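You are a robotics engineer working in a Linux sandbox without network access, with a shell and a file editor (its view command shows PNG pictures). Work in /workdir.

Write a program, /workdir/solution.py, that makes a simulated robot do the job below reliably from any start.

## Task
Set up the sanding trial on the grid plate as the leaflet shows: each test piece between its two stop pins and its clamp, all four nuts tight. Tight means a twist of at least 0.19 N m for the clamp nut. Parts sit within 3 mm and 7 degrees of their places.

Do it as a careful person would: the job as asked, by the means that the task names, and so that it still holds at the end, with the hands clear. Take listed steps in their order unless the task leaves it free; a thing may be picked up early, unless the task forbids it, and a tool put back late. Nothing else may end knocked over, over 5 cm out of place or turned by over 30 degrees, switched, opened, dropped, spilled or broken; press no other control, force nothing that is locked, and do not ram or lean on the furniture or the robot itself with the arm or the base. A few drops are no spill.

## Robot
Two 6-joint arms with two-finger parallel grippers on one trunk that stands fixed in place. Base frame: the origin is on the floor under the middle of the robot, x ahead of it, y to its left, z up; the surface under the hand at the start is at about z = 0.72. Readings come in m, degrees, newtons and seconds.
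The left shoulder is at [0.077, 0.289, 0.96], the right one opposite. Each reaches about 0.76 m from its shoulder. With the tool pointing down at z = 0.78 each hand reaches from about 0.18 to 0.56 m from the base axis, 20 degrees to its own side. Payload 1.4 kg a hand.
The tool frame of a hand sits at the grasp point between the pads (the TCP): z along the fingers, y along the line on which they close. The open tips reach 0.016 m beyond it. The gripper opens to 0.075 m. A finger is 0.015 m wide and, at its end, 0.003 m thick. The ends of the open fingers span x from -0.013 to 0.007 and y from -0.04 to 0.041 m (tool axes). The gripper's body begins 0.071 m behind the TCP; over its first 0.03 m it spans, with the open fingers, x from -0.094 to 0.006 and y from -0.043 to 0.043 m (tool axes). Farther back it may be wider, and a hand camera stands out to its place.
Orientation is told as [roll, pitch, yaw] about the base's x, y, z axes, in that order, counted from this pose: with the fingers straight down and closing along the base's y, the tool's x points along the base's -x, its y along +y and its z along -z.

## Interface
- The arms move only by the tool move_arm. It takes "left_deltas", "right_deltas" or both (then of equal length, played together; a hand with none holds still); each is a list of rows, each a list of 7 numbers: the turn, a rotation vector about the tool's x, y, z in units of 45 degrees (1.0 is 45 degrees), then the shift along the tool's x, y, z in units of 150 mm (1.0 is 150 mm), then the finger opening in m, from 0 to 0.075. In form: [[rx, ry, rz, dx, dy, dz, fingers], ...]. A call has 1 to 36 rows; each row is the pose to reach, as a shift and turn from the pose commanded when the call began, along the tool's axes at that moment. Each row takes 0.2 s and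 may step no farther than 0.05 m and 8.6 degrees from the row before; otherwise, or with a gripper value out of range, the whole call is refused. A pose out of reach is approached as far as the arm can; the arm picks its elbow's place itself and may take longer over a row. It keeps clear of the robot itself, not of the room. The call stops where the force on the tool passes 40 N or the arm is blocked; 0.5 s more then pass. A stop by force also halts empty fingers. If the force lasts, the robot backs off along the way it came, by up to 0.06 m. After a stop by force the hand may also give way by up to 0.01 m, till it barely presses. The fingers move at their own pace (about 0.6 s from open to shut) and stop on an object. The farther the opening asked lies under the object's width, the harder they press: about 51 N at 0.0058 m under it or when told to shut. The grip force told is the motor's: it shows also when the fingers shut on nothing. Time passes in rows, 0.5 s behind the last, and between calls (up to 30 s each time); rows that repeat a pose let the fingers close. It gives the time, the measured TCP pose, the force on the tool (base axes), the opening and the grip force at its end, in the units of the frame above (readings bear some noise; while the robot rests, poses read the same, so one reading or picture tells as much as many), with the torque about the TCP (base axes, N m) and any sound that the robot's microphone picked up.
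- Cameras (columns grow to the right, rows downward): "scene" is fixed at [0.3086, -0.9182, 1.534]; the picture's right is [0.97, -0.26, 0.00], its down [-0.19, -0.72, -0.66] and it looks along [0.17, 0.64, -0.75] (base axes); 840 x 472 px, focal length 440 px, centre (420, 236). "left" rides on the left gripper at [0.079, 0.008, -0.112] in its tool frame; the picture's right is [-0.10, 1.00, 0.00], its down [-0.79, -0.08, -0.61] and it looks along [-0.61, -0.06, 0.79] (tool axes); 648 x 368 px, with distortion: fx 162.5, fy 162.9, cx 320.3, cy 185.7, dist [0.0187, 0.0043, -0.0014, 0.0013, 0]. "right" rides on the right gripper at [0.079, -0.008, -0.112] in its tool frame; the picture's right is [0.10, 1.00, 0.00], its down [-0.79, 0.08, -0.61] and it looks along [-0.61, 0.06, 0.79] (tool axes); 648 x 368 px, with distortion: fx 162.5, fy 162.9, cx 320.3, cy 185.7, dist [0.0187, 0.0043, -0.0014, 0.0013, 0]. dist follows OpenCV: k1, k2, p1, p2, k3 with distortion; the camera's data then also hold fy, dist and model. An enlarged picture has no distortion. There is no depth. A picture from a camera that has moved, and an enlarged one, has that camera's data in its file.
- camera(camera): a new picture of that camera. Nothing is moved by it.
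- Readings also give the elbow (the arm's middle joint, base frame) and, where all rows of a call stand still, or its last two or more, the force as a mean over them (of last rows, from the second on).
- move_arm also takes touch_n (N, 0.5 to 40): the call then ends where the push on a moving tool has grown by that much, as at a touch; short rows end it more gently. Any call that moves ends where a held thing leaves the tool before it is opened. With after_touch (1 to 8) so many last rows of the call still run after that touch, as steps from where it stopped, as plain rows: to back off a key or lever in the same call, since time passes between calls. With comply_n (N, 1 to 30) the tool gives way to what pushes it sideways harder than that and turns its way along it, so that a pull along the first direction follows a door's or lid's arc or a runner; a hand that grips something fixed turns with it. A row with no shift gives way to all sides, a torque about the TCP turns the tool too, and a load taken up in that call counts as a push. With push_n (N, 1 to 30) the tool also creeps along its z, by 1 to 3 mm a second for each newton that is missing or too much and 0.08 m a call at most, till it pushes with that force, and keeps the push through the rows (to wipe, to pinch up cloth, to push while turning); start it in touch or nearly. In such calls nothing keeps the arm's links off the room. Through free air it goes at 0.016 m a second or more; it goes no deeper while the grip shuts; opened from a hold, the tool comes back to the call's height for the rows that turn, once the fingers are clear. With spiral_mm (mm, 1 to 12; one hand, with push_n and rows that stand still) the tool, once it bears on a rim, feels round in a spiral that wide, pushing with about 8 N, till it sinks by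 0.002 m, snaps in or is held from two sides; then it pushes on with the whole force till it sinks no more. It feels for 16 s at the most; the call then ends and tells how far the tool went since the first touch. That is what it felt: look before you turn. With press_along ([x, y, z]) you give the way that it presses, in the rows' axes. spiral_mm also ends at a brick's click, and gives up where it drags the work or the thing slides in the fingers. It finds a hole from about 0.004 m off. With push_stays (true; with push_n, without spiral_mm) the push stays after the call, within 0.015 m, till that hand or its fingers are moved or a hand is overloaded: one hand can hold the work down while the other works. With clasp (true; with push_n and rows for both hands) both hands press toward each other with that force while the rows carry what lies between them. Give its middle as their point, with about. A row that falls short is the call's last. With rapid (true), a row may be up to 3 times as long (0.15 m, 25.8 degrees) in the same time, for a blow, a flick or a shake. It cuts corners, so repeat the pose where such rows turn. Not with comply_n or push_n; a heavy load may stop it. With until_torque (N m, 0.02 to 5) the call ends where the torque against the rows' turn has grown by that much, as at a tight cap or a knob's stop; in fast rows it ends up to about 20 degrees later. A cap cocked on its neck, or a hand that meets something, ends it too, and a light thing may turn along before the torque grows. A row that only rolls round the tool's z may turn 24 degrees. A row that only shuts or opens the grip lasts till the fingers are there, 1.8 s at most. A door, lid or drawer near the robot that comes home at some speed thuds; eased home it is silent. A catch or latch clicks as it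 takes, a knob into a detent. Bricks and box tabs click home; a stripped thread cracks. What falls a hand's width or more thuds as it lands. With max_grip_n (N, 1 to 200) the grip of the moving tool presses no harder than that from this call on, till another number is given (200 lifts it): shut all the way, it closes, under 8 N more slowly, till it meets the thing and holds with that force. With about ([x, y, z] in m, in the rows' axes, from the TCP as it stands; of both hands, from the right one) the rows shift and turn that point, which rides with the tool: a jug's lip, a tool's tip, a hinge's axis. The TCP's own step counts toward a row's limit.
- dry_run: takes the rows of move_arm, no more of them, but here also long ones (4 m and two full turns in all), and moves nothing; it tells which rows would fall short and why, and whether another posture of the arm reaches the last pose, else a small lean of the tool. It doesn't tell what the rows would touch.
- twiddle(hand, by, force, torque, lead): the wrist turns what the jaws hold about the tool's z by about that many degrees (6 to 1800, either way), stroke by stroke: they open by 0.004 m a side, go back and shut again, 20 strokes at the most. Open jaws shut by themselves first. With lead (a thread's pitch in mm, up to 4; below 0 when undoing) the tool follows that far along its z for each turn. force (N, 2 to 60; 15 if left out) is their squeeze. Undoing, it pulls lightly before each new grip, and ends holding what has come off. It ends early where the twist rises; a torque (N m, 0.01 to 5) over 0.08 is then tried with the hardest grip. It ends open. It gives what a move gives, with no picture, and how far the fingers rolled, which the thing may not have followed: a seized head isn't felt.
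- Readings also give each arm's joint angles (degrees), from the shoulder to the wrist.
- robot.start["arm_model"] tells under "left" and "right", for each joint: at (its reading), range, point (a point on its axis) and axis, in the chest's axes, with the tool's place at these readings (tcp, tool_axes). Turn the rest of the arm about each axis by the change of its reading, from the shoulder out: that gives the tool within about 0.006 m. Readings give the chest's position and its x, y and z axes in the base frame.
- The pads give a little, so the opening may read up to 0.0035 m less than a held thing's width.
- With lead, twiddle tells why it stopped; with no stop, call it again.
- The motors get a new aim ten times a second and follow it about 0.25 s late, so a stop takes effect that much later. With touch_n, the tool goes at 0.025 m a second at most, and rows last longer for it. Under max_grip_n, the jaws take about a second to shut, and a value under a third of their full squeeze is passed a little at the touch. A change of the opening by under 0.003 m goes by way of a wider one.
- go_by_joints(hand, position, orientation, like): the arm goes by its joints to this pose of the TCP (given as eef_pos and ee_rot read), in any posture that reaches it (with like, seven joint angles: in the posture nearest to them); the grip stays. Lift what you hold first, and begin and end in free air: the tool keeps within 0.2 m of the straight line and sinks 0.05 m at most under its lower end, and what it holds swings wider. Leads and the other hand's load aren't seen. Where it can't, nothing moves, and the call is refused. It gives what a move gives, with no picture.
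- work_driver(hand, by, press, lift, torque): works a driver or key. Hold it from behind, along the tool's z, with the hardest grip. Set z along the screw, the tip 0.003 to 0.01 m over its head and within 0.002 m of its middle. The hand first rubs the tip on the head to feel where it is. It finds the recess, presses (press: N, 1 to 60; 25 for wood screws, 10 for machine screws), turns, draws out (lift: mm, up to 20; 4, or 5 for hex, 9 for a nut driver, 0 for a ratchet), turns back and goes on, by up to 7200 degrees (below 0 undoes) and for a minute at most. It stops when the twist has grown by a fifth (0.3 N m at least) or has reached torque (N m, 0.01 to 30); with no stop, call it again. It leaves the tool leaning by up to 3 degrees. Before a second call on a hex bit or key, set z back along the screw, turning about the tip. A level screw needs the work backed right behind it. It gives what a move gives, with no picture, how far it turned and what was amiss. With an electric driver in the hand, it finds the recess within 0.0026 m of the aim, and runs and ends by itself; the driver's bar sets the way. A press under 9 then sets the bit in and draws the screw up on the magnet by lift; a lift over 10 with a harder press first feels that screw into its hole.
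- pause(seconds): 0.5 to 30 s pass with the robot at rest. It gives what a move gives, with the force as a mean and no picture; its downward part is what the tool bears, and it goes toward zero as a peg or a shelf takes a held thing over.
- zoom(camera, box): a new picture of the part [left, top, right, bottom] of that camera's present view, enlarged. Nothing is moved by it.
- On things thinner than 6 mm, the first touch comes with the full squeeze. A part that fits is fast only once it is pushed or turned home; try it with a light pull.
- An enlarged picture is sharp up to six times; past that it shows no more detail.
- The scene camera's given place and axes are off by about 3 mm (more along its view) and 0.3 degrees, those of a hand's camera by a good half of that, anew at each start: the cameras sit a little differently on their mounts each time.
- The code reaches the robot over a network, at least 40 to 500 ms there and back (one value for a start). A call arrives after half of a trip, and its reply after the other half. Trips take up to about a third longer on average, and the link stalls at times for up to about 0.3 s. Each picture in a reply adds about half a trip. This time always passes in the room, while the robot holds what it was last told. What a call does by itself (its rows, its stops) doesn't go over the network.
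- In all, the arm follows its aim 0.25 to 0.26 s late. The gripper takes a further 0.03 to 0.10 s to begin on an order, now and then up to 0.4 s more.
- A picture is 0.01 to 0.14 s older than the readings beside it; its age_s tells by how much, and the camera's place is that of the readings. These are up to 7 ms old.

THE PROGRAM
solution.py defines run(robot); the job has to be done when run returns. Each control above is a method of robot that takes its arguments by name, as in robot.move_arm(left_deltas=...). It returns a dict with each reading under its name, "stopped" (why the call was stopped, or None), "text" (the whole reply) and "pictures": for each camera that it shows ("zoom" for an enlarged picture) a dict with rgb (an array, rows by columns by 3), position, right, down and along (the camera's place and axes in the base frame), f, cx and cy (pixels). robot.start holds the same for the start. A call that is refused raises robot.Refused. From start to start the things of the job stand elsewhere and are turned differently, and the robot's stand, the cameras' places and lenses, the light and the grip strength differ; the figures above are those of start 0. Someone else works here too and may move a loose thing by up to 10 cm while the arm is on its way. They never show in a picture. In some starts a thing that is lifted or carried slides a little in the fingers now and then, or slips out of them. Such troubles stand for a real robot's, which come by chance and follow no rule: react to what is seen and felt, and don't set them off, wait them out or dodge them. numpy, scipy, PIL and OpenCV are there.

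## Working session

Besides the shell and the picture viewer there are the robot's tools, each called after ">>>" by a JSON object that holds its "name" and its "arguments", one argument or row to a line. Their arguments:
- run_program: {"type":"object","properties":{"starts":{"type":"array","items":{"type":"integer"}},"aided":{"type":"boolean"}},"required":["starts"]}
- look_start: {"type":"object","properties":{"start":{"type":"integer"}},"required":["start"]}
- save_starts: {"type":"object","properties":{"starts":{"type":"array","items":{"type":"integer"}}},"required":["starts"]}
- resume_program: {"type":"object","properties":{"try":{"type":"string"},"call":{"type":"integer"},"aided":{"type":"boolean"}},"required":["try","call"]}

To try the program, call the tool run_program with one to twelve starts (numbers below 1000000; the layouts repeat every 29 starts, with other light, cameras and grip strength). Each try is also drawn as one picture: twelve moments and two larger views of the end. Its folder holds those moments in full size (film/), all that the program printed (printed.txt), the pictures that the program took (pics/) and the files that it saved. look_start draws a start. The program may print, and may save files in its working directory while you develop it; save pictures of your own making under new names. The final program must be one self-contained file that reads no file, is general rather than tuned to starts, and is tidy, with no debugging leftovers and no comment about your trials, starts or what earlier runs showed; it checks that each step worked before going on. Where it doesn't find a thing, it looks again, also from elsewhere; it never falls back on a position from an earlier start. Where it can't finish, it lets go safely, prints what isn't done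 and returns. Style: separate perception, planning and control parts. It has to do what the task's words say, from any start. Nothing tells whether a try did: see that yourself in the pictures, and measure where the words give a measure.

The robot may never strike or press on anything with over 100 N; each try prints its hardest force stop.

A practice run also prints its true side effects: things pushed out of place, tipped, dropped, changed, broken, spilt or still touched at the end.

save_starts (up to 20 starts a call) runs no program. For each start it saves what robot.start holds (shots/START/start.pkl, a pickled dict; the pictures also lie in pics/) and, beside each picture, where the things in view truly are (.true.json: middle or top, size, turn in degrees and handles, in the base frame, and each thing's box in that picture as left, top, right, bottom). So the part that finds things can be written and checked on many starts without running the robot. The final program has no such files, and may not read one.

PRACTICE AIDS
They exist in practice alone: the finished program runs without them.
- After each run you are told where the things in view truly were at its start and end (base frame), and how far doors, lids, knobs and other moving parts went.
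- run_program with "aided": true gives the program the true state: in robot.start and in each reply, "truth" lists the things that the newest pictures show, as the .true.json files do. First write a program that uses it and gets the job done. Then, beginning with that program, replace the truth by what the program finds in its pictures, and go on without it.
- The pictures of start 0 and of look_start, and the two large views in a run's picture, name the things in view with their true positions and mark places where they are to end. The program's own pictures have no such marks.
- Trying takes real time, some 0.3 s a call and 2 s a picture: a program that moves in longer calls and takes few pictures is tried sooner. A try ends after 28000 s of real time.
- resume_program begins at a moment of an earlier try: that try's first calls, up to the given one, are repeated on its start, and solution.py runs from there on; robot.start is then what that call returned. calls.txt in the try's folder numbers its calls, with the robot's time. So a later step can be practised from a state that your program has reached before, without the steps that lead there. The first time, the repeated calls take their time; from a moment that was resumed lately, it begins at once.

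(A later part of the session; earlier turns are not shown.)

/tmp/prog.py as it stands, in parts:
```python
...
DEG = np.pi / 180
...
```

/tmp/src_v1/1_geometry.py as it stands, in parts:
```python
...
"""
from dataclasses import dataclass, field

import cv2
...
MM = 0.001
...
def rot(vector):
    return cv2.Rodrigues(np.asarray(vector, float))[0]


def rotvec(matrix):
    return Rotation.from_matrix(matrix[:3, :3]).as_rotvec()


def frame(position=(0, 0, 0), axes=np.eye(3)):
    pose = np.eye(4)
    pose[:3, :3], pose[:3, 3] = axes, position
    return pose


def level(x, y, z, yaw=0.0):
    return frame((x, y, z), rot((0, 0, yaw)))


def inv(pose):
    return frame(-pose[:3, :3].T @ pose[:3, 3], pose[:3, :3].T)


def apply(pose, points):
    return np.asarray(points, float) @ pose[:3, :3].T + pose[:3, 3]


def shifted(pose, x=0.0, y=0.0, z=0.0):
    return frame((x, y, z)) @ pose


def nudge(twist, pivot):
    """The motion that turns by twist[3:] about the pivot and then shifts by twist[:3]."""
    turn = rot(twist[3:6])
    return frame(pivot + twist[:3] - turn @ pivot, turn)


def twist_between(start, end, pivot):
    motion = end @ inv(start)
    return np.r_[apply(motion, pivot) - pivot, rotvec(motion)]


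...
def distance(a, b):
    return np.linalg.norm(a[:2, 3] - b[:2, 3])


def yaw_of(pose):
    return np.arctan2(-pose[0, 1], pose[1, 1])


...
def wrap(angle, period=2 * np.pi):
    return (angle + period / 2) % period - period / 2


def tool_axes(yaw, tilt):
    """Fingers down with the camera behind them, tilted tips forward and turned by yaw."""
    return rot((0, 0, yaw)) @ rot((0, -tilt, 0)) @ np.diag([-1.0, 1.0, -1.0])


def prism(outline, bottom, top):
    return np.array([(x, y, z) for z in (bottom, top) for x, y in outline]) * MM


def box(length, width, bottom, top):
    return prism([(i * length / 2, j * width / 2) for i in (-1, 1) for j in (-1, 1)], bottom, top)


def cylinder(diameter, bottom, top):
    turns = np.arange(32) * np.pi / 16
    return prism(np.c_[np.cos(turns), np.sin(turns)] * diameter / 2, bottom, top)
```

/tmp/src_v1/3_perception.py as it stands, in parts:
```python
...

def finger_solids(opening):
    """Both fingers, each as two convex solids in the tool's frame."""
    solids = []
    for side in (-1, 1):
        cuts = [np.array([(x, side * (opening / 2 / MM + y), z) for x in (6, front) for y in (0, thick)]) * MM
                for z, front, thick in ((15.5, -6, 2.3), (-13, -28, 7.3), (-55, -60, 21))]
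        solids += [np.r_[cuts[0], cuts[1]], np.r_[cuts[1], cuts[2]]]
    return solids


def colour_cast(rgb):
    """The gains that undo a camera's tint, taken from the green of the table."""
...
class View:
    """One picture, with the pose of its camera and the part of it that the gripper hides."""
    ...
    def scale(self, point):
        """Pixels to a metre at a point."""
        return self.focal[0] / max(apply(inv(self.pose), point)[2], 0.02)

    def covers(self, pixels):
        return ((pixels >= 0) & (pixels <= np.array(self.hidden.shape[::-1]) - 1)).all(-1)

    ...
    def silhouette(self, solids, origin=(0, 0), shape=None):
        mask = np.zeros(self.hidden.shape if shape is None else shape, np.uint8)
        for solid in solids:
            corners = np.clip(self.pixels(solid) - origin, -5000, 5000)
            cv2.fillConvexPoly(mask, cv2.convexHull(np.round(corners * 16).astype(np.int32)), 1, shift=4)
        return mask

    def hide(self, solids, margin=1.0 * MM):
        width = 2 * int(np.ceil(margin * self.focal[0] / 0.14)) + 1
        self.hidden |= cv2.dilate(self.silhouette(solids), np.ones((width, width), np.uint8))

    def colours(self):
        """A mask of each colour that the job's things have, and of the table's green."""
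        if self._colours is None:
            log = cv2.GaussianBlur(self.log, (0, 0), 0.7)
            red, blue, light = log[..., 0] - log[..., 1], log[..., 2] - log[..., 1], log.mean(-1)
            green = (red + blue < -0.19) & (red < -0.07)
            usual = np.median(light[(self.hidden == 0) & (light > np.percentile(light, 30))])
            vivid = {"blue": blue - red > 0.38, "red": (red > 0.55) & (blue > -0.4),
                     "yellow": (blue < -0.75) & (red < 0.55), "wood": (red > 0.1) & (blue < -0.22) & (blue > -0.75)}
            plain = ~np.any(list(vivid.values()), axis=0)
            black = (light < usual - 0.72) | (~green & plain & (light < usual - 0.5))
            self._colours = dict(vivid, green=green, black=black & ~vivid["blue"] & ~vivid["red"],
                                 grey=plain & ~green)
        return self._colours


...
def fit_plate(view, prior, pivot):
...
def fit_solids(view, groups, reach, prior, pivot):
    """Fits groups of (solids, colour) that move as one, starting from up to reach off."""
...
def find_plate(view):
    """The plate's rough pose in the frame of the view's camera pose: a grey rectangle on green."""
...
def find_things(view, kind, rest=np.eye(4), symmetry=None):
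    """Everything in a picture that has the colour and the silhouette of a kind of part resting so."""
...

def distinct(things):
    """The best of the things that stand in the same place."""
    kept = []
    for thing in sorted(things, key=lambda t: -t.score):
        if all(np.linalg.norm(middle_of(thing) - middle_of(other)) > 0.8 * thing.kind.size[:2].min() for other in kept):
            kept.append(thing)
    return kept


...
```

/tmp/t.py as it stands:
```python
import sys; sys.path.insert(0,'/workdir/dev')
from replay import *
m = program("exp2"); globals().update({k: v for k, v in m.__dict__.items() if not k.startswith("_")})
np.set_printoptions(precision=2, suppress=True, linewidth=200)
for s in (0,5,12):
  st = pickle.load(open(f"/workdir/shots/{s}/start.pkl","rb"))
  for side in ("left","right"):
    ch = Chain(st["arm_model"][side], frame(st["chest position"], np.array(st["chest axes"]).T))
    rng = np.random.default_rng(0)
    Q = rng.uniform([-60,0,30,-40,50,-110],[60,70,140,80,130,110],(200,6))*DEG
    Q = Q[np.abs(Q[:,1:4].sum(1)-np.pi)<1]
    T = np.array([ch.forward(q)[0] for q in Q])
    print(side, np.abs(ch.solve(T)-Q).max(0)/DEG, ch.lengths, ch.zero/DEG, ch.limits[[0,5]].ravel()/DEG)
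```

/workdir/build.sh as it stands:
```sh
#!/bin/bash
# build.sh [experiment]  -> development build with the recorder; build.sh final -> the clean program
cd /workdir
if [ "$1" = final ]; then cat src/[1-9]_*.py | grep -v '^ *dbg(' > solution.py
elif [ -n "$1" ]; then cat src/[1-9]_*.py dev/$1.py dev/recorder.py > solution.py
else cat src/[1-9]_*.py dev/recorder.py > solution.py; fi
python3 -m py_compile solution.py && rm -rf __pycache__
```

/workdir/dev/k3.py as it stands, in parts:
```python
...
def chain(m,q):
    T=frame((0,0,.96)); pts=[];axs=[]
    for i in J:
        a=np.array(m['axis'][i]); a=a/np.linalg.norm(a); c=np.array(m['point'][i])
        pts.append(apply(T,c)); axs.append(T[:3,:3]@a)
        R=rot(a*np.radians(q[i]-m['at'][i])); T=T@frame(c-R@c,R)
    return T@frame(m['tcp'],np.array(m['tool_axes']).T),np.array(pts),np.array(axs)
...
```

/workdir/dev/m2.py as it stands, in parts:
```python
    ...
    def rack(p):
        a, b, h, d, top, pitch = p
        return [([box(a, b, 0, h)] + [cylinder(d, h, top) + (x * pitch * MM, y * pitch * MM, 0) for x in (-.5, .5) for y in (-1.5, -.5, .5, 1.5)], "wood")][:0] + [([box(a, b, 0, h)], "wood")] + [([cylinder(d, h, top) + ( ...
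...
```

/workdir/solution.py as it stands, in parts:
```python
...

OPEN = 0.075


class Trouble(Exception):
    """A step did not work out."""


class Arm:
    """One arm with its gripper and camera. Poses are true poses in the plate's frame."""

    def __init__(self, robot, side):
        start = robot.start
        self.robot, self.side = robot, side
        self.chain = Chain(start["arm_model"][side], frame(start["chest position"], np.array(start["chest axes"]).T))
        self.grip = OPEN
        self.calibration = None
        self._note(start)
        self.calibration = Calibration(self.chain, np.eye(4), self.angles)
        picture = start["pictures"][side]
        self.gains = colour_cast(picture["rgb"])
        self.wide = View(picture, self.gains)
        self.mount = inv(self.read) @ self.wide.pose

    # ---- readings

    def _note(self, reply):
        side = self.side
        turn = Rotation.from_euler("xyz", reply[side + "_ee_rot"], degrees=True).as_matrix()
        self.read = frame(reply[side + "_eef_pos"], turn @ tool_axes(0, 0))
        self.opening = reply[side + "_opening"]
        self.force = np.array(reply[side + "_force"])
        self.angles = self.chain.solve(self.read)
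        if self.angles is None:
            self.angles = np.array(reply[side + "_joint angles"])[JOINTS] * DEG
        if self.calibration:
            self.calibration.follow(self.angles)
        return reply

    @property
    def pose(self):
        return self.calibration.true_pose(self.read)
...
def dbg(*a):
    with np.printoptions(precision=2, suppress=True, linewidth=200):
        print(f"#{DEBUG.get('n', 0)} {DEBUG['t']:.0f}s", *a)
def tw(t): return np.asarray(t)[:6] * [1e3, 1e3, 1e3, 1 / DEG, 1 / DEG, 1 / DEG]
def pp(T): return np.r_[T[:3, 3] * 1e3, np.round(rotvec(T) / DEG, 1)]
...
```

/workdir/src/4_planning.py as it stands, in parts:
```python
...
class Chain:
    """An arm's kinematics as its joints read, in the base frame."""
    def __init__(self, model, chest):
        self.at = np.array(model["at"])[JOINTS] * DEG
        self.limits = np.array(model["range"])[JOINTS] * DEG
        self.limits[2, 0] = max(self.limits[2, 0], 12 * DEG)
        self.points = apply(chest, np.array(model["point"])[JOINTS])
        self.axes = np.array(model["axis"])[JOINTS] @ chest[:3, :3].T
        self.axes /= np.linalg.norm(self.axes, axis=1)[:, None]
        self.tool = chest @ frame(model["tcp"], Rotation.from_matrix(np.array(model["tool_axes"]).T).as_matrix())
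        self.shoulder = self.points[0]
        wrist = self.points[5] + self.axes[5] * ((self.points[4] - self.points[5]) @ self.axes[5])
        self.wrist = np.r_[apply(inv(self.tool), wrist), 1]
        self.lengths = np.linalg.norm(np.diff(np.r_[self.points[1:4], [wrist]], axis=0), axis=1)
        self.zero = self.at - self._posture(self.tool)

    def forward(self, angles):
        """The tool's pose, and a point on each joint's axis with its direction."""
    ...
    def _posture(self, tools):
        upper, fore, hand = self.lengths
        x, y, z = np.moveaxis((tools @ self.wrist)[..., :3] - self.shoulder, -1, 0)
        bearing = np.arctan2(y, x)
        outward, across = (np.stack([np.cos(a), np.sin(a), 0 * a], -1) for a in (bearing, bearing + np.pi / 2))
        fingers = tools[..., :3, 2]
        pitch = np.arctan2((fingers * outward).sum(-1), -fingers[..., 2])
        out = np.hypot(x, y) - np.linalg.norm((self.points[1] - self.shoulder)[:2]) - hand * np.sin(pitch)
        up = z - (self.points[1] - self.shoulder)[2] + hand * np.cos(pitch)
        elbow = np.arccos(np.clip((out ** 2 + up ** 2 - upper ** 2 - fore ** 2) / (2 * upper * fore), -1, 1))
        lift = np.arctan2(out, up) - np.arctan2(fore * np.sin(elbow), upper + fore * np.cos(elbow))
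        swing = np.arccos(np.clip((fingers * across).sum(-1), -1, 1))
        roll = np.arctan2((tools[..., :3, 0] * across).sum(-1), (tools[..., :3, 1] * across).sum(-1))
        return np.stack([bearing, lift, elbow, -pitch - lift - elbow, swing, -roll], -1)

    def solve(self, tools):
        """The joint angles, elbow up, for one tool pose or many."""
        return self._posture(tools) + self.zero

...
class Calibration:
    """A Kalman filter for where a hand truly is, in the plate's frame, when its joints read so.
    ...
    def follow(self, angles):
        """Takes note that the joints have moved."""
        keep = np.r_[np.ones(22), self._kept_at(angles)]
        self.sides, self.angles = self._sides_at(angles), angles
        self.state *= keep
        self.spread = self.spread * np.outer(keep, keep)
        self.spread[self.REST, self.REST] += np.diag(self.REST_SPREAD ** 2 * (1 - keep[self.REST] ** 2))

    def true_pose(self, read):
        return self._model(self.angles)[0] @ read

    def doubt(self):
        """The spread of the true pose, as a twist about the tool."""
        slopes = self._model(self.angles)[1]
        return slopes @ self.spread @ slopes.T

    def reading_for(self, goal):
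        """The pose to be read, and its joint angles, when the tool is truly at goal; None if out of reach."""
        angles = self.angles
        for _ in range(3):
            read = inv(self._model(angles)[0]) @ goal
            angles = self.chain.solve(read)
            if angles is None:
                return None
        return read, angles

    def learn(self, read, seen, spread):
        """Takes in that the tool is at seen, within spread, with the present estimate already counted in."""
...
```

```bash
cd /workdir; python3 - <<'EOF'
p='/workdir/src/4_planning.py'; s=open(p).read()
s=s.replace('''        self.zero = self.at - self._posture(self.tool)
''','''        self.posture = self._posture(self.tool)
        self.signs = np.sign(np.diag([self._posture(self.forward(self.at + turn)[0]) - self.posture
                                      for turn in np.eye(6) * DEG]))
''').replace("return self._posture(tools) + self.zero","return self.at + self.signs * (self._posture(tools) - self.posture)").replace("swing, -roll]","swing, roll]")
open(p,'w').write(s)
EOF
sed -i 's/ch.zero\/DEG/ch.signs/' /tmp/t.py; python3 /tmp/t.py
```

```text
left [0.01 0.02 0.06 0.03 0.01 0.01] [0.26 0.25 0.07] [-1.  1.  1.  1. -1. -1.] [-148.  173. -118.  118.]
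right [0.   0.02 0.04 0.02 0.   0.  ] [0.26 0.25 0.07] [1. 1. 1. 1. 1. 1.] [-148.  173. -118.  118.]
left [0.   0.02 0.03 0.02 0.   0.  ] [0.26 0.25 0.07] [-1.  1.  1.  1. -1. -1.] [-148.  173. -118.  118.]
right [0.   0.02 0.04 0.02 0.01 0.  ] [0.26 0.25 0.07] [1. 1. 1. 1. 1. 1.] [-148.  173. -118.  118.]
left [0.   0.03 0.07 0.04 0.   0.  ] [0.26 0.25 0.07] [-1.  1.  1.  1. -1. -1.] [-148.  173. -118.  118.]
right [0.   0.02 0.05 0.03 0.01 0.  ] [0.26 0.25 0.07] [1. 1. 1. 1. 1. 1.] [-148.  173. -118.  118.]
```

```bash
cd /workdir; cat > src/2_parts.py <<'EOF'
# ======================================================================================
# The parts, and where the leaflet puts them
# ======================================================================================

@dataclass(frozen=True, eq=False)
class Kind:
    """A sort of part: convex solids in its own frame, and how to tell it and to hold it."""
    name: str
    colour: str
    solids: tuple
    symmetry: float = 0.0      # smallest turn that leaves it looking the same; 0 if round
    holds: tuple = ()          # a point between the pads, the line on which they close and the width, in mm
    mass: float = 0.03

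    @property
    def corners(self):
        return np.concatenate(self.solids)

    @property
    def size(self):
        return np.ptp(self.corners, axis=0)

    @property
    def middle(self):
        return self.corners.min(0) + self.size / 2


@dataclass(eq=False)
class Thing:
    kind: Kind
    pose: np.ndarray
    score: float = 1.0

    @property
    def solids(self):
        return [apply(self.pose, solid) for solid in self.kind.solids]

    @property
    def corners(self):
        return apply(self.pose, self.kind.corners)

    @property
    def middle(self):
        return apply(self.pose, self.kind.middle)


def test_piece(name, colour, length, mass):
    holds = [((0, 0, 13), (0, 1, 0), 50), ((0, 0, 13), (1, 0, 0), length)]
    return Kind(name + " test piece", colour, (box(length, 50, 0, 28),), np.pi,
                tuple(hold for hold in holds if hold[2] < 70), mass)


def round_holds(height, width):
    return tuple(((0, 0, height), (np.cos(a), np.sin(a), 0), width) for a in np.arange(0, 180, 15) * DEG)


BEECH = test_piece("beech", "wood", 132, 0.13)
PRIMED = test_piece("primed", "grey", 100, 0.15)
BRASS = test_piece("brass", "yellow", 36, 0.42)
LACQUERED = test_piece("lacquered", "red", 68, 0.1)
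PIN = Kind("stop pin", "black", (np.r_[cylinder(13, 0, 14.8), cylinder(10.6, 0, 16)], cylinder(8, -12, 0)),
           holds=round_holds(8, 13))
CLAMP = Kind("clamp", "blue",
             (prism([(-15, -11), (24, -18), (33.4, -18), (33.4, 18), (24, 18), (-15, 11)], 0, 10),),
             2 * np.pi, (((3, 0, 6), (0, 1, 0), 31), ((9.5, 0, 6), (1, 0, 0), 49)), 0.06)
NUT = Kind("nut", "black", (np.r_[cylinder(25, 4.8, 15), cylinder(23.5, 4.8, 15.6)], cylinder(16, 0, 4.8)),
           holds=round_holds(9.5, 25))
RACK = Kind("pin rack", "wood", (box(80, 160, 0, 21),), np.pi)
RACK_SEATS = [level(x * MM, y * MM, RACK.size[2]) for x in (-20, 20) for y in (60, 20, -20, -60)]

TABLE_HEIGHT = 0.72
TABLE = -15 * MM
PITCH = 32 * MM
PLATE_NEAR, PLATE_FAR, PLATE_SIDE = -110.2 * MM, 118.2 * MM, 184.4 * MM
PLATE = Kind("grid plate", "steel", (box(228.4, 368.8, -15, 0) + (4 * MM, 0, 0),))
HOLES = np.array([(row * PITCH, column * PITCH, -0.6 * MM) for row in range(4) for column in range(-5, 6)])
LETTERS = np.array([(-96, 115, 0), (-96, 19, 0), (-96, -77, 0), (-96, -173, 0)]) * MM
STUD = Kind("stud", "steel", (cylinder(8, 0, 19),))
STUD_X = -79 * MM


@dataclass(frozen=True)
class Station:
    letter: str
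    y: float
    row: int
    piece: Kind

    @property
    def pin_places(self):
        return [level((self.row - 1) * PITCH, self.y + side * PITCH / 2, 0) for side in (1, -1)]

    @property
    def piece_place(self):
        return level((self.row - 1) * PITCH - (PIN.size[0] + self.piece.size[0]) / 2, self.y, 0)

    @property
    def clamp_place(self):
        return level(STUD_X, self.y, 0)

    @property
    def nut_place(self):
        return level(STUD_X, self.y, CLAMP.size[2])


STATIONS = (Station("A", 4.5 * PITCH, 4, BEECH), Station("B", 1.5 * PITCH, 3, PRIMED),
            Station("C", -1.5 * PITCH, 1, BRASS), Station("D", -4.5 * PITCH, 2, LACQUERED))
PIECES = tuple(station.piece for station in STATIONS)


EOF
python3 - <<'EOF'
p='/workdir/src/3_perception.py'; s=open(p).read()
a=s.index('def distinct(things):')
s=s[:a]+'''def same_place(a, b):
    return np.linalg.norm((a.middle - b.middle)[:2]) < 0.8 * a.kind.size[:2].min()


def distinct(things):
    """The best of the things that stand in the same place."""
    kept = []
    for thing in sorted(things, key=lambda t: -t.score):
        if not any(same_place(thing, other) for other in kept):
            kept.append(thing)
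    return kept


def colour_share(view, thing):
    """How much of a thing's silhouette has its colour; None if the picture shows too little of it."""
    if not view.covers(view.pixels(thing.corners)).all():
        return None
    inside = view.silhouette(thing.solids[:1]) > 0
    shown = inside & (view.hidden == 0)
    if shown.sum() < max(20, 0.6 * inside.sum()):
        return None
    return view.colours()[thing.kind.colour][shown].mean()


def refine(view, thing, spread, reach, axes=np.eye(3)):
    """A thing fitted to its outline in a picture; spread holds its doubt in mm and degrees along the axes."""
    turn = np.kron(np.eye(2), axes)
    prior = turn @ np.diag((np.array(spread) * np.repeat([MM, DEG], 3)) ** 2) @ turn.T
    fit = fit_solids(view, [(thing.solids, thing.kind.colour)], reach, prior, thing.middle)
    return Thing(thing.kind, nudge(fit.twist, thing.middle) @ thing.pose, fit.edges)


def refine_resting(view, thing, reach, height_doubt=1.0):
    turn = 8 if thing.kind.symmetry else 0.01
    return refine(view, thing, (reach / MM, reach / MM, height_doubt, 0.1, 0.1, turn), reach)


class Bench:
    """What is known to lie where."""

    def __init__(self):
        self.plate = Thing(PLATE, np.eye(4))
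        self.studs = [Thing(STUD, station.clamp_place) for station in STATIONS]
        self.placed, self.loose = [], []
        self.ground = list(self.plate.corners[:, :2])     # spots where there is table for sure

    def of_kind(self, kind):
        return [thing for thing in self.loose if thing.kind is kind]

    def around(self, thing=None):
        return [other for other in [self.plate] + self.studs + self.placed + self.loose if other is not thing]

    def clear_view(self, view, thing):
        """The view without the things that may cover a thing or run together with it."""
        eye = view.pose[:3, 3]
        nearer = np.linalg.norm(thing.middle - eye)
        return view.without([other for other in self.studs + self.placed + self.loose
                             if not (other.kind is thing.kind and same_place(thing, other))
                             and other.corners[:, 2].max() > thing.middle[2]
                             and (other.kind.colour == thing.kind.colour or np.linalg.norm(other.middle - eye) < nearer)])

    def notice(self, view, kinds):
        """Brings the list of loose things up to date with a wide picture."""
        eye = view.pose[:3, 3]

        def near(thing):
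            return distance(view.pose, thing.pose) < 0.12 + 0.9 * (eye[2] - TABLE)

        for thing in [t for t in self.loose if near(t)]:
            share = colour_share(self.clear_view(view, thing), thing)
            if share is not None and share < 0.35:
                self.loose.remove(thing)
        for kind in kinds:
            for thing in filter(near, self._sightings(view, kind)):
                if any(other.kind is kind and same_place(thing, other) for other in self.placed):
                    continue
                thing = refine_resting(self.clear_view(view, thing), thing, 5 * MM, 0.3)
                if thing.score > 0.6:
                    self._enter(thing)

    def _sightings(self, view, kind):
        if kind is PIN:
            pins = [Thing(PIN, rack.pose @ seat) for rack in self.of_kind(RACK) for seat in RACK_SEATS]
            return [pin for pin in pins if (colour_share(view, pin) or 0) > 0.7]
        return find_things(view.without(self.placed + [self.plate] * (kind is PRIMED)), kind)

    def _enter(self, thing):
        single = thing.kind in PIECES or thing.kind is RACK
        known = [other for other in self.of_kind(thing.kind) if single or same_place(thing, other)]
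        if known:
            known[0].pose, known[0].score = thing.pose, thing.score
        else:
            self.loose.append(thing)
            self.ground += list(thing.corners[:, :2])


'''
s=s.replace('''    def colours(self):''','''    def without(self, things):
        """The same picture with these things hidden too."""
        self.colours()
        view = copy.copy(self)
        view.hidden = self.hidden.copy()
        view.hide([solid for thing in things for solid in thing.solids
                   if apply(inv(self.pose), solid)[:, 2].min() > 0.01])
        return view

    def colours(self):''')
s=s.replace('''def finger_solids(opening):
    """Both fingers, each as two convex solids in the tool's frame."""
    solids = []
    for side in (-1, 1):
        cuts = [np.array([(x, side * (opening / 2 / MM + y), z) for x in (6, front) for y in (0, thick)]) * MM
                for z, front, thick in ((15.5, -6, 2.3), (-13, -28, 7.3), (-55, -60, 21))]
''','''FINGER = np.array([(-55, -60, 21), (-13, -28, 7.3), (15.5, -6, 2.3)])     # z, front edge and thickness in mm


def finger_solids(opening):
    """Both fingers, each as two convex solids in the tool's frame."""
    solids = []
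    for side in (-1, 1):
        cuts = [np.array([(x, side * (opening / 2 / MM + y), z) for x in (6, front) for y in (0, thick)]) * MM
                for z, front, thick in FINGER]
''')
open(p,'w').write(s)
p='/workdir/src/1_geometry.py'; s=open(p).read()
s=s.replace("from dataclasses import dataclass, field\n","import copy\nfrom dataclasses import dataclass\n")
open(p,'w').write(s)

p='/workdir/src/4_planning.py'; s=open(p).read()
s=s.replace("max(self.limits[2, 0], 12 * DEG)","22 * DEG").replace("self.limits[2, 0] = 22 * DEG","self.limits[2] = 20 * DEG, 160 * DEG")
s=s.replace('''            angles = self.chain.solve(read)
            if angles is None:
                return None
        return read, angles
''','''            angles = self.chain.solve(read)
        return (read, angles) if self.chain.margin(angles) > -0.5 * DEG else None

    def rough_angles(self, goals):
        return self.chain.solve(self.plate @ goals) - self.state[self.ZERO]
''')
s=s.rstrip()+'''


OPEN = 0.075
TRAVEL = 40 * MM                    # fingertips and loads clear everything at this height over the plate
PAD = np.array([0, 0, 11.5 * MM])   # the spot between the pads that takes hold, in the tool's frame
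TILTS = np.arange(-40, 51, 10) * DEG


@dataclass(eq=False)
class Grasp:
    tool: np.ndarray        # the tool's pose in the thing's frame
    width: float
    tilt: float

    @property
    def opening(self):
        return min(OPEN, self.width + 14 * MM)


@dataclass(eq=False)
class Leg:
    """One arm takes a thing with one grasp to a place: its final one, or one to change the grasp."""
    arm: object
    grasp: Grasp
    place: np.ndarray
    final: bool


def grasps_for(thing):
    """The ways to take a thing from above as it lies."""
    floor = max(thing.corners[:, 2].min(), thing.pose[2, 3] if thing.kind is PIN else TABLE)
    grasps = []
    for point, line, width in thing.kind.holds:
        across = thing.pose[:3, :3] @ line
        for side in (1, -1) if abs(across[2]) < 0.3 else ():
            for tilt in TILTS:
                axes = tool_axes(np.arctan2(-side * across[0], side * across[1]), tilt)
                tool = frame(apply(thing.pose, np.array(point) * MM) - axes @ PAD, axes)
                tool[2, 3] += max(0, floor + 2 * MM - lowest(tool))
                grasps.append(Grasp(inv(thing.pose) @ tool, width * MM, tilt))
    return grasps


def lowest(tools, load=np.zeros((0, 3))):
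    """The height of the lowest point of the fingertips and of a load, given in the tool's frame."""
    points = np.r_[np.array([(-6, 0, 16), (6, 0, 16)]) * MM, load]
    return (tools[..., 2, :3] @ points.T).min(-1) + tools[..., 2, 3]


def hand_points(opening):
    """Points on the fingers, the gripper's body and the camera, in the tool's frame."""
    half = opening / 2 / MM
    points = [(x, side * (half + np.interp(z, FINGER[:, 0], FINGER[:, 2])), z)
              for z in (15.5, 8, 0, -13, -30, -55) for side in (-1, 1)
              for x in np.linspace(np.interp(z, FINGER[:, 0], FINGER[:, 1]), 6, 3 if z >= 0 else 5)]
    points += [(x, y, -71) for x in np.linspace(-94, 6, 6) for y in np.linspace(-1, 1, 6) * max(43, half + 25)]
    points += [(x, y, z) for x, z in ((69, -120), (89, -104), (103, -122)) for y in (-21, 0, 21)]
    return np.array(points) * MM


def clearance(tools, opening, things):
    """The room around the hand at each of the tool poses; room above a thing counts threefold."""
    hand = hand_points(opening)
    points = hand @ tools[:, :3, :3].transpose(0, 2, 1) + tools[:, None, :3, 3]
    gaps = 3 * (points[..., 2] - TABLE)
    for thing in things:
        axes = rot((0, 0, yaw_of(thing.pose)))
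        corners = thing.corners @ axes
        low, high = corners.min(0), corners.max(0)
        close = (points[..., 2] < high[2] + 0.01) & (np.abs(points - thing.middle)[..., :2].max(-1) < thing.kind.size.max() + 0.02)
        local = points[close] @ axes
        beside = np.linalg.norm(np.maximum(np.maximum(low - local, local - high), 0)[:, :2], axis=1)
        gaps[close] = np.minimum(gaps[close], np.maximum(beside, 3 * (local[:, 2] - high[2])))
    return (gaps - 0.07 * (16 * MM - hand[:, 2])).min(1)


def efforts(arm, kind, poses, grasps, things):
    """How awkward each grasp is for an arm with the thing at each pose; infinite where it cannot be done."""
    tools = np.array(poses)[:, None] @ np.array([grasp.tool for grasp in grasps])
    raised = tools.copy()
    raised[..., 2, 3] += TRAVEL - np.array([Thing(kind, pose).corners[:, 2].min() for pose in poses])[:, None]
    angles = arm.calibration.rough_angles(tools)
    margin = np.minimum(arm.chain.margin(angles), arm.chain.margin(arm.calibration.rough_angles(raised))) / DEG
    cost = np.where(margin > 4, (np.maximum(18 - margin, 0) / 10) ** 2, np.inf)
    cost += 0.3 * (angles[..., 5] / (90 * DEG)) ** 2 + 0.3 * ((angles[..., 4] - 90 * DEG) / (30 * DEG)) ** 2
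    cost += 0.5 * (np.array([grasp.tilt for grasp in grasps]) / (30 * DEG)) ** 2
    openings = np.array([grasp.opening for grasp in grasps])
    for opening in set(openings):
        chosen = np.isfinite(cost) & (openings == opening)
        room = clearance(tools[chosen], opening, things) / MM
        cost[chosen] += np.where(room > 1, (np.maximum(6 - room, 0) / 3) ** 2, np.inf)
    return cost


def free_places(bench, thing, goal):
    """Poses on bare table, between where a thing is and where it goes, to put it down for a while."""
    radius = np.linalg.norm(thing.kind.size[:2]) / 2 + 12 * MM
    hull = cv2.convexHull(np.array(bench.ground, np.float32))
    outlines = [cv2.convexHull(other.corners[:, :2].astype(np.float32)) for other in bench.around(thing)]
    spots = [(x, y) for x in np.arange(-0.3, 0.4, 0.025) for y in np.arange(-0.6, 0.6, 0.025)
             if cv2.pointPolygonTest(hull, (x, y), True) > radius / 2
             and all(cv2.pointPolygonTest(outline, (x, y), True) < -radius for outline in outlines)]
    spots.sort(key=lambda spot: np.linalg.norm(spot - thing.middle[:2]) + np.linalg.norm(spot - goal[:2, 3]))
    centre = frame(-thing.kind.middle + (0, 0, thing.kind.size[2] / 2))
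    return [level(x, y, TABLE, yaw) @ centre for x, y in spots[:12] + spots[12:120:5] for yaw in np.arange(0, 360, 30) * DEG]


def plan_legs(arms, bench, thing, goal):
    """The first legs of the ways to bring a thing to its goal, the easiest first."""
    kind, things, grasps = thing.kind, bench.around(thing), grasps_for(thing)
    goals = [goal @ level(0, 0, 0, yaw) for yaw in np.arange(0, 2 * np.pi - 1e-6, kind.symmetry or 15 * DEG)]
    most_tilt = {NUT: 1, CLAMP: 21}.get(kind, 90) * DEG
    unfit = np.array([0 if abs(grasp.tilt) < most_tilt else np.inf for grasp in grasps])
    take = np.array([efforts(arm, kind, [thing.pose], grasps, things) for arm in arms])
    fit = np.array([efforts(arm, kind, goals, grasps, things) for arm in arms]) + unfit
    costs, places = take + fit, goals
    if costs.min() > 4 and kind is not PIN:
        spots = free_places(bench, thing, goal)
        rest = np.array([efforts(arm, kind, spots, grasps, things) for arm in arms])
        onward = (rest + fit.min(1, keepdims=True)).min((0, 2))
        way = np.array([distance(spot, thing.pose) + distance(spot, goal) for spot in spots]) - distance(thing.pose, goal)
        costs, places = np.concatenate([costs, take + rest + (onward + 3 + 5 * way)[:, None]], 1), goals + spots
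    for index in np.argsort(costs, axis=None)[:60]:
        a, p, g = np.unravel_index(index, costs.shape)
        if np.isfinite(costs[a, p, g]):
            dbg("      leg", arms[a].side, "final" if p < len(goals) else pp(places[p]), "cost", round(costs[a, p, g], 1), "tilt", round(grasps[g].tilt / DEG), "yaws", round(yaw_of(thing.pose @ grasps[g].tool) / DEG), round(yaw_of(places[p] @ grasps[g].tool) / DEG), "width", grasps[g].width)
            yield Leg(arms[a], grasps[g], places[p], p < len(goals))


'''
open(p,'w').write(s)
EOF
cat > src/5_control.py <<'EOF'
# ======================================================================================
# Control
# ======================================================================================

class Trouble(Exception):
    """A step did not work out."""


class Arm:
    """One arm with its gripper and camera. Poses are true poses in the plate's frame."""

    def __init__(self, robot, side):
        start = robot.start
        self.robot, self.side = robot, side
        self.chain = Chain(start["arm_model"][side], frame(start["chest position"], np.array(start["chest axes"]).T))
        self.outward = 1 if side == "left" else -1
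        self.grip = OPEN
        self.held = self.hold = self.calibration = None     # hold is the tool's pose in the held thing's frame
        self._note(start)
        self.calibration = Calibration(self.chain, np.eye(4), self.angles)
        picture = start["pictures"][side]
        self.gains = colour_cast(picture["rgb"])
        self.wide = View(picture, self.gains)
        self.mount = inv(self.read) @ self.wide.pose
        self.ready = self.parked = False

    # ---- readings

    def _note(self, reply):
        side = self.side
        turn = Rotation.from_euler("xyz", reply[side + "_ee_rot"], degrees=True).as_matrix()
        self.read = frame(reply[side + "_eef_pos"], turn @ tool_axes(0, 0))
        self.opening = reply[side + "_opening"]
        self.force = np.array(reply[side + "_force"])
        self.angles = self.chain.solve(self.read)
        if self.calibration:
            self.calibration.follow(self.angles)
        if self.held:
            self.held.pose = self.pose @ inv(self.hold)
        return reply

    @property
    def pose(self):
        return self.calibration.true_pose(self.read)

    @property
    def load(self):
        """The corners of the held thing in the tool's frame."""
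        return apply(inv(self.hold), self.held.kind.corners) if self.held else np.zeros((0, 3))

    def in_base(self, x, y, z, yaw=0, tilt=0):
        return inv(self.calibration.plate) @ frame((x, y, z), tool_axes(yaw * DEG, tilt * DEG))

    # ---- moving

    def _rows(self, base, poses):
        steps = [inv(base) @ pose for pose in poses]
        return [[*(rotvec(step) / (45 * DEG)).tolist(), *(step[:3, 3] / 0.15).tolist(), float(self.grip)] for step in steps]

    def _play(self, poses, **options):
        """Runs through read poses, one a row."""
        self.parked, base = False, self.read
        while True:
            batch, poses = poses[:36], poses[36:]
            reply = self._note(self.robot.move_arm(**{self.side + "_deltas": self._rows(base, batch)}, **options))
            if self.held and self.grip == 0 and self.opening < 3 * MM:
                raise Trouble(f"the {self.held.kind.name} slipped out of the fingers")
            if any("out of reach" in key for key in reply):
                raise Trouble(f"the {self.side} arm fell short of a pose")
            if reply["stopped"] and not options:
                raise Trouble(f"the {self.side} arm was stopped: {reply['stopped']}")
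            if reply["stopped"] or not poses:
                return reply
            base = batch[-1]

    def _line(self, start, end, step):
        twist = twist_between(start, end, start[:3, 3])
        count = int(np.ceil(max(np.linalg.norm(twist[:3]) / step, np.linalg.norm(twist[3:]) / (7 * DEG), 1e-6)))
        return [nudge(twist * (k + 1) / count, start[:3, 3]) @ start for k in range(count)]

    def _swing(self, start, angles, end, end_angles):
        """Read poses along a joint motion, with the lowest point kept to a straight ramp."""
        shares = np.linspace(0, 1, 121)
        poses = [self.chain.forward(angles + share * (end_angles - angles))[0] for share in shares]
        heights = np.linspace(lowest(start, self.load), lowest(end, self.load), len(shares))
        path = [start]
        for k, (share, pose) in enumerate(zip(shares, poses)):
            pose[2, 3] += heights[k] - lowest(pose, self.load)
            gap = twist_between(path[-1], pose, path[-1][:3, 3])
            pace = 0.5 if len(path) == 1 or share > 0.93 else 1.0
            if k and (np.linalg.norm(gap[:3]) > 0.04 * pace or np.linalg.norm(gap[3:]) > 7.5 * DEG * pace):
                path.append(poses[k - 1])
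        return path[1:] + self._line(path[-1], end, 0.04)

    def _path(self, goals, step):
        """Read poses through the goals: straight to near ones, by the joints to far ones."""
        poses, last, angles = [], self.read, self.angles
        for goal in goals:
            found = self.calibration.reading_for(goal)
            if found is None:
                raise Trouble(f"the {self.side} hand cannot reach {np.round(goal[:3, 3], 3)}")
            read, next_angles = found
            far = distance(last, read) > 0.06 or np.abs(next_angles - angles)[[0, 5]].max() > 25 * DEG
            poses += self._swing(last, angles, read, next_angles) if far else self._line(last, read, step)
            last, angles = read, next_angles
        return poses

    def move(self, *goals, grip=None, step=0.015, **options):
        self.grip = self.grip if grip is None else grip
        poses = self._path(goals, step)
        return self._play(poses + ([] if options else poses[-1:]), **options)

    def raised(self, pose):
        return shifted(pose, z=max(0, TRAVEL - lowest(pose, self.load)))

    def travel(self, goal, grip=None):
        """Rises clear of everything and goes to the goal, or to a clear height above it."""
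        low = lowest(self.pose, self.load) < TRAVEL - 8 * MM
        if low:
            self.move(self.raised(self.pose))
        self.move(self.raised(goal), grip=grip)

    def can_reach(self, *goals):
        """Asks the robot whether the arm gets through these poses without meeting itself."""
        try:
            poses = self._path(goals, 0.1)
        except Trouble:
            return False
        poses = poses[::-1][::int(np.ceil(len(poses) / 36))][::-1]
        try:
            reply = self.robot.dry_run(**{self.side + "_deltas": self._rows(self.read, poses)})
        except self.robot.Refused:
            return True
        return not any("fall short" in key for key in reply)

    def park(self):
        if not self.parked:
            self.travel(self.in_base(0.24, 0.54 * self.outward, 0.9, 35 * self.outward))
            self.parked = True

    def set_grip(self, opening):
        self.grip = opening
        return self._play([self.read] * 2)

    def press(self, force, rows=4, **options):
        """Presses straight down with a force."""
        down = self.pose[:3, :3].T @ (0, 0, -1)
        return self._play([self.read] * rows, push_n=force, press_along=down.tolist(), **options)

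    def twiddle(self, degrees, **options):
        reply = self._note(self.robot.twiddle(hand=self.side, by=degrees, **options))
        self.grip = self.opening
        return reply

    def take(self, thing):
        self.held, self.hold, self.calibration.load = thing, inv(thing.pose) @ self.pose, thing.kind.mass

    def let_go(self, room=10 * MM):
        self.held, self.calibration.load = None, 0.0
        if self.grip == 0:
            self.set_grip(min(OPEN, self.opening + room))

    # ---- looking

    def look(self, at=None, zoom=1.0):
        """A picture from the hand camera, enlarged about a point if asked."""
        self.wide.pose = self.pose @ self.mount
        if zoom > 1:
            size = np.array(self.wide.hidden.shape[::-1])
            half = size / zoom / 2
            middle = np.clip(self.wide.pixels(at), half, size - half)
            corners = np.round(np.r_[middle - half, middle + half]).astype(int).tolist()
            picture = self.robot.zoom(camera=self.side, box=corners)["pictures"]["zoom"]
        else:
            picture = self.robot.camera(camera=self.side)["pictures"][self.side]
        view = View(picture, self.gains)
        view.pose = self.pose @ self.mount
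        body = box(100, 130, -100, -58) + (-0.044, 0, 0)
        view.hide([apply(self.pose, solid) for solid in finger_solids(self.opening) + [body]])
        return view

    def look_closely(self, thing):
        """An enlarged picture that a thing fills well, with some room around it."""
        self.wide.pose = self.pose @ self.mount
        pixels = self.wide.pixels(thing.corners)
        extent = np.ptp(pixels, axis=0) + 0.03 * self.wide.scale(thing.middle)
        return self.look(thing.middle, min(6.0, (self.wide.hidden.shape[::-1] / extent).min()))

    def fix_mount(self):
        """Finds how the camera sits on the hand from the outline of the fingers."""
        tool = self.pose
        view = self.look(tool[:3, 3], 2.2)
        view.hidden[:] = 0
        view.hide([apply(tool, box(120, 160, -100, -45) + (-0.05, 0, 0))])
        fingers = [apply(tool, solid) for solid in finger_solids(self.opening)]
        prior = np.diag([3 * MM] * 3 + [0.2 * DEG] * 3) ** 2
        fit = fit_solids(view, [(fingers, "black")], 5 * MM, prior, view.pose[:3, 3])
        if fit.edges > 0.5:
            self.mount = inv(tool) @ inv(nudge(fit.twist, view.pose[:3, 3])) @ view.pose
        dbg("   mount", pp(self.mount), round(fit.edges, 2))
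        return fit.edges > 0.5

    def fix_on_plate(self, view, things):
        """Corrects the hand's pose by what the picture shows of the plate between the things."""
        pivot = self.pose[:3, 3]
        fit = fit_plate(view.without(things), self.calibration.doubt(), pivot)
        dbg("      plate", tw(fit.twist), "sd", tw(np.sqrt(np.diag(fit.spread)))[:3], round(fit.edges, 2), fit.spots)
        if fit.spots < 5:
            return False
        self.calibration.learn(self.read, inv(nudge(fit.twist, pivot)) @ self.pose, fit.spread)
        view.pose = self.pose @ self.mount
        if self.held:
            self.held.pose = self.pose @ inv(self.hold)
        return True


EOF
cat > src/6_job.py <<'EOF'
# ======================================================================================
# The job
# ======================================================================================

THREAD_LEAD = 1.25      # mm
NUT_TORQUE = 0.35       # N m

# Where the hands look from, in the base frame: x, y, z, yaw and tilt.
LOOKOUTS = {
    "right": [(0.32, -0.22, 0.96, 0, 10), (0.30, -0.50, 0.96, -10, 5), (0.46, -0.50, 0.96, -10, 20),
              (0.32, -0.68, 0.96, -30, 15), (0.48, -0.25, 0.96, 0, 20), (0.26, -0.36, 0.93, 0, -15)],
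    "left": [(0.32, 0.04, 0.96, -25, 15), (0.30, 0.22, 0.96, 0, 5), (0.48, 0.10, 0.96, -20, 25),
             (0.42, 0.34, 0.96, 0, 15), (0.26, 0.12, 0.93, -20, -15)],
}
KINDS = (RACK, PIN, CLAMP, NUT) + PIECES


class Moved(Trouble):
    """A thing is not where it was last seen."""


class Job:
    def __init__(self, robot):
        self.right, self.left = self.arms = [Arm(robot, "right"), Arm(robot, "left")]
        self.bench = Bench()

    # ---- getting to know the bench

    def use(self, arm):
        """Clears the way for an arm."""
        for other in self.arms:
            if other is not arm:
                other.park()

    def prepare(self, arm):
        """Finds the plate and teaches the arm how its readings relate to it."""
        self.use(arm)
        mounted = False
        for spot in LOOKOUTS[arm.side]:
            arm.travel(arm.in_base(*spot), grip=OPEN)
            mounted = mounted or arm.fix_mount()
            plate = find_plate(arm.look())
            if plate is not None:
                break
        else:
            raise Trouble("the grid plate was not found")
        dbg("   plate at", pp(plate))
        arm.calibration = Calibration(arm.chain, plate, arm.angles)
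        shoulder = apply(inv(plate), arm.chain.shoulder)
        for x, y, z, turn, tilt in ((0, 0.12, 0.12, 0, 10), (0, 0.12, 0.08, 55, 0), (0.04, 0.08, 0.08, 0, 35),
                                    (-0.02, 0.12, 0.07, -55, 0), (-0.06, 0.14, 0.07, 0, -15)):
            y *= arm.outward
            goal = frame((x, y, z), tool_axes(np.arctan2(y - shoulder[1], x - shoulder[0]) + turn * DEG, tilt * DEG))
            if arm.calibration.reading_for(goal):
                arm.travel(goal)
                arm.ready |= arm.fix_on_plate(arm.look(), [])
                mounted = mounted or arm.fix_mount()
        if not arm.ready:
            raise Trouble(f"the {arm.side} camera could not make out the plate's holes")

    def glance(self, arm, kinds=KINDS):
        """Takes a wide picture, to correct the hand's pose and to see what lies around."""
        view = arm.look()
        fixed = arm.fix_on_plate(view, self.bench.placed + self.bench.loose + [arm.held] * bool(arm.held))
        if kinds:
            self.bench.notice(view.without([arm.held] * bool(arm.held)), kinds)
        return fixed

    def survey(self, arm, enough):
        """Looks around from one place after another until enough() holds."""
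        self.use(arm)
        for count, spot in enumerate(LOOKOUTS[arm.side]):
            if count >= 3 and enough():
                break
            arm.travel(arm.in_base(*spot), grip=OPEN)
            self.glance(arm)
        for t in self.bench.loose: dbg("   knows", t.kind.name, pp(arm.calibration.plate @ frame(t.middle, t.pose[:3, :3])), round(t.score, 2))

    def find(self, kind, goal):
        """A loose thing of a kind, the nearest to the goal."""
        for arm in self.arms[::-1] if kind in PIECES else self.arms:
            if not self.bench.of_kind(kind):
                self.survey(arm, lambda: self.bench.of_kind(kind))
        if not self.bench.of_kind(kind):
            raise Trouble(f"no loose {kind.name} was found")
        shoulder = inv(self.right.calibration.plate) @ frame(self.right.chain.shoulder)
        return min(self.bench.of_kind(kind), key=lambda t: distance(t.pose, shoulder) + 0.3 * distance(t.pose, goal))

    # ---- taking and carrying

    def spot(self, arm, thing, reach):
        """Measures a thing that lies before the hand."""
        seen = refine_resting(self.bench.clear_view(arm.look_closely(thing), thing), thing, reach)
        dbg("      spot", tw(twist_between(thing.pose, seen.pose, thing.middle)), round(seen.score, 2), "z", round(seen.pose[2, 3] / MM, 1))
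        if seen.score < 0.55:
            self.bench.loose.remove(thing)
            raise Moved(f"the {thing.kind.name} is not where it was seen")
        thing.pose = seen.pose

    def pick(self, arm, thing, grasp):
        planned = thing.pose
        arm.travel(planned @ grasp.tool, grip=grasp.opening)
        self.glance(arm)
        if thing not in self.bench.loose or not same_place(thing, Thing(thing.kind, planned)):
            raise Moved(f"the {thing.kind.name} is not where it was seen")
        turn = wrap(yaw_of(thing.pose) - yaw_of(planned), thing.kind.symmetry) if thing.kind.symmetry else 0
        thing.pose = frame(thing.pose[:3, 3], rot((0, 0, turn)) @ planned[:3, :3])
        self.spot(arm, thing, 5 * MM)
        goal = thing.pose @ grasp.tool
        arm.move(shifted(goal, z=thing.corners[:, 2].max() + 5 * MM - lowest(goal)))
        self.spot(arm, thing, 3 * MM)
        for _ in range(4):
            arm.move(thing.pose @ grasp.tool, step=6 * MM)
            miss = twist_between(arm.pose, thing.pose @ grasp.tool, arm.pose[:3, 3])
            dbg("      grasp miss", tw(miss), arm.force)
            if np.linalg.norm(miss[:3]) < 1.1 * MM:
                break
        self.spot(arm, thing, 3 * MM)
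        before = inv(thing.pose) @ arm.pose
        arm.set_grip(0)
        dbg("      closed", arm.opening, arm.force)
        if abs(arm.opening - grasp.width) > 6 * MM:
            arm.let_go()
            raise Moved(f"the fingers missed the {thing.kind.name}")
        self.bench.loose.remove(thing)
        arm.take(thing)
        arm.hold = before @ frame((0, apply(inv(before), thing.kind.middle)[1], 0))
        self.check_hold(arm)
        arm.move(shifted(arm.pose, z=15 * MM), arm.raised(arm.pose), step=5 * MM)
        dbg("      lifted", arm.opening, arm.force)

    def check_hold(self, arm):
        """Measures how the thing sits in the fingers."""
        thing = Thing(arm.held.kind, arm.pose @ inv(arm.hold))
        spread = (1.5, 0.7, 1.0, 1.0, 2.0, 4.0 if thing.kind is CLAMP else 1.0)
        seen = refine(arm.look_closely(thing), thing, spread, 4 * MM, arm.pose[:3, :3])
        dbg("      hold", tw(twist_between(inv(arm.hold), inv(arm.pose) @ seen.pose, apply(inv(arm.pose), thing.middle))), round(seen.score, 2))
        if seen.score > 0.5:
            arm.hold, arm.held.pose = inv(seen.pose) @ arm.pose, seen.pose

    def fetch(self, kind, goal):
        """Takes a thing so that it can go to the goal, putting it down to change the grasp if need be."""
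        for _ in range(4):
            thing = self.find(kind, goal)
            for leg in plan_legs(self.arms, self.bench, thing, goal):
                arm, start, end = leg.arm, thing.pose @ leg.grasp.tool, leg.place @ leg.grasp.tool
                self.use(arm)
                if arm.can_reach(arm.raised(start), start, arm.raised(start), arm.raised(end), end):
                    break
            else:
                raise Trouble(f"no way was found to bring the {kind.name} to its place")
            self.pick(arm, thing, leg.grasp)
            arm.travel(leg.place @ arm.hold)
            if leg.final:
                return arm, leg.place
            self.glance(arm)
            self.check_hold(arm)
            arm.move(shifted(leg.place, z=5 * MM) @ arm.hold)
            arm.move(shifted(leg.place, z=-1.5 * MM) @ arm.hold, step=2 * MM)
            thing.pose = leg.place
            self.bench.loose.append(thing)
            arm.let_go()
        raise Trouble(f"the {kind.name} could not be brought to its place")

    def line_up(self, arm, place, within=0.6 * MM):
        """Brings the held thing to a place in free air, by sight."""
        for _ in range(6):
            arm.move(place @ arm.hold, step=6 * MM)
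            self.glance(arm, ())
            miss = twist_between(arm.held.pose, place, place[:3, 3])
            dbg("      line up", tw(miss), arm.force)
            if np.linalg.norm(miss[:2]) < within and np.linalg.norm(miss[3:]) < 1 * DEG:
                return

    def leave(self, arm, place):
        """Lets the held thing go at its place and backs off."""
        thing = arm.held
        dbg("      leave at", tw(twist_between(place, thing.pose, place[:3, 3])), arm.force)
        arm.let_go()
        thing.pose = place
        self.bench.placed.append(thing)
        arm.move(arm.raised(arm.pose), step=8 * MM)
        self.glance(arm, ())
        seen = refine_resting(self.bench.clear_view(arm.look_closely(thing), thing), thing, 4 * MM, 2)
        dbg("   placed", tw(twist_between(place, seen.pose, place[:3, 3])), round(seen.score, 2))

    # ---- the steps

    def set_pin(self, goal):
        arm, place = self.fetch(PIN, goal)
        self.glance(arm)
        self.check_hold(arm)
        self.line_up(arm, shifted(place, z=15 * MM))
        arm.press(12, spiral_mm=3)
        self.leave(arm, place)

    def set_piece(self, station):
        arm, place = self.fetch(station.piece, station.piece_place)
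        self.glance(arm)
        self.check_hold(arm)
        self.line_up(arm, shifted(place, x=-4 * MM, z=20 * MM), 2 * MM)
        self.line_up(arm, shifted(place, x=-2 * MM, z=3 * MM), 1.2 * MM)
        arm.move(shifted(place, x=1 * MM, z=1 * MM) @ arm.hold, shifted(place, x=1 * MM, z=-1.5 * MM) @ arm.hold, step=1 * MM)
        self.leave(arm, place)

    def set_clamp(self, station):
        arm, place = self.fetch(CLAMP, station.clamp_place)
        self.glance(arm)
        self.check_hold(arm)
        self.line_up(arm, shifted(place, x=-2 * MM, z=31 * MM), 2 * MM)
        self.line_up(arm, shifted(place, z=STUD.size[2] + 3 * MM))
        arm.press(10, spiral_mm=3)
        self.leave(arm, place)

    def set_nut(self, station):
        arm, place = self.fetch(NUT, station.nut_place)
        self.glance(arm)
        self.check_hold(arm)
        self.line_up(arm, shifted(place, z=STUD.size[2] - place[2, 3] + 3 * MM))
        arm.press(8, spiral_mm=3)
        dbg("      nut on", tw(twist_between(place, arm.held.pose, place[:3, 3])), arm.force)
        for _ in range(4):
            reply = arm.twiddle(1080, force=15, torque=NUT_TORQUE, lead=THREAD_LEAD)
            dbg("      nut at", tw(twist_between(place, arm.held.pose, place[:3, 3])), arm.force)
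            arm.look_closely(arm.held)
            if "twist" in reply["text"]:
                break
        self.leave(arm, place)

    def do(self):
        self.prepare(self.left)
        self.survey(self.left, lambda: all(self.bench.of_kind(kind) for kind in PIECES))
        self.prepare(self.right)
        self.survey(self.right, lambda: [len(self.bench.of_kind(k)) for k in (PIN, CLAMP, NUT)] >= [8, 4, 4])
        steps = [(self.set_pin, place) for station in STATIONS for place in station.pin_places]
        steps += [(step, station) for step in (self.set_piece, self.set_clamp, self.set_nut) for station in STATIONS]
        for step, where in steps:
            for _ in range(3):
                dbg(step.__name__, getattr(where, "letter", ""))
                try:
                    step(where)
                    break
                except Moved as trouble:
                    dbg("!!", trouble)
        self.use(None)


def run(robot):
    Job(robot).do()
EOF
./build.sh; python3 -m pyflakes solution.py 2>/dev/null | head
```

```text
(no output)
```

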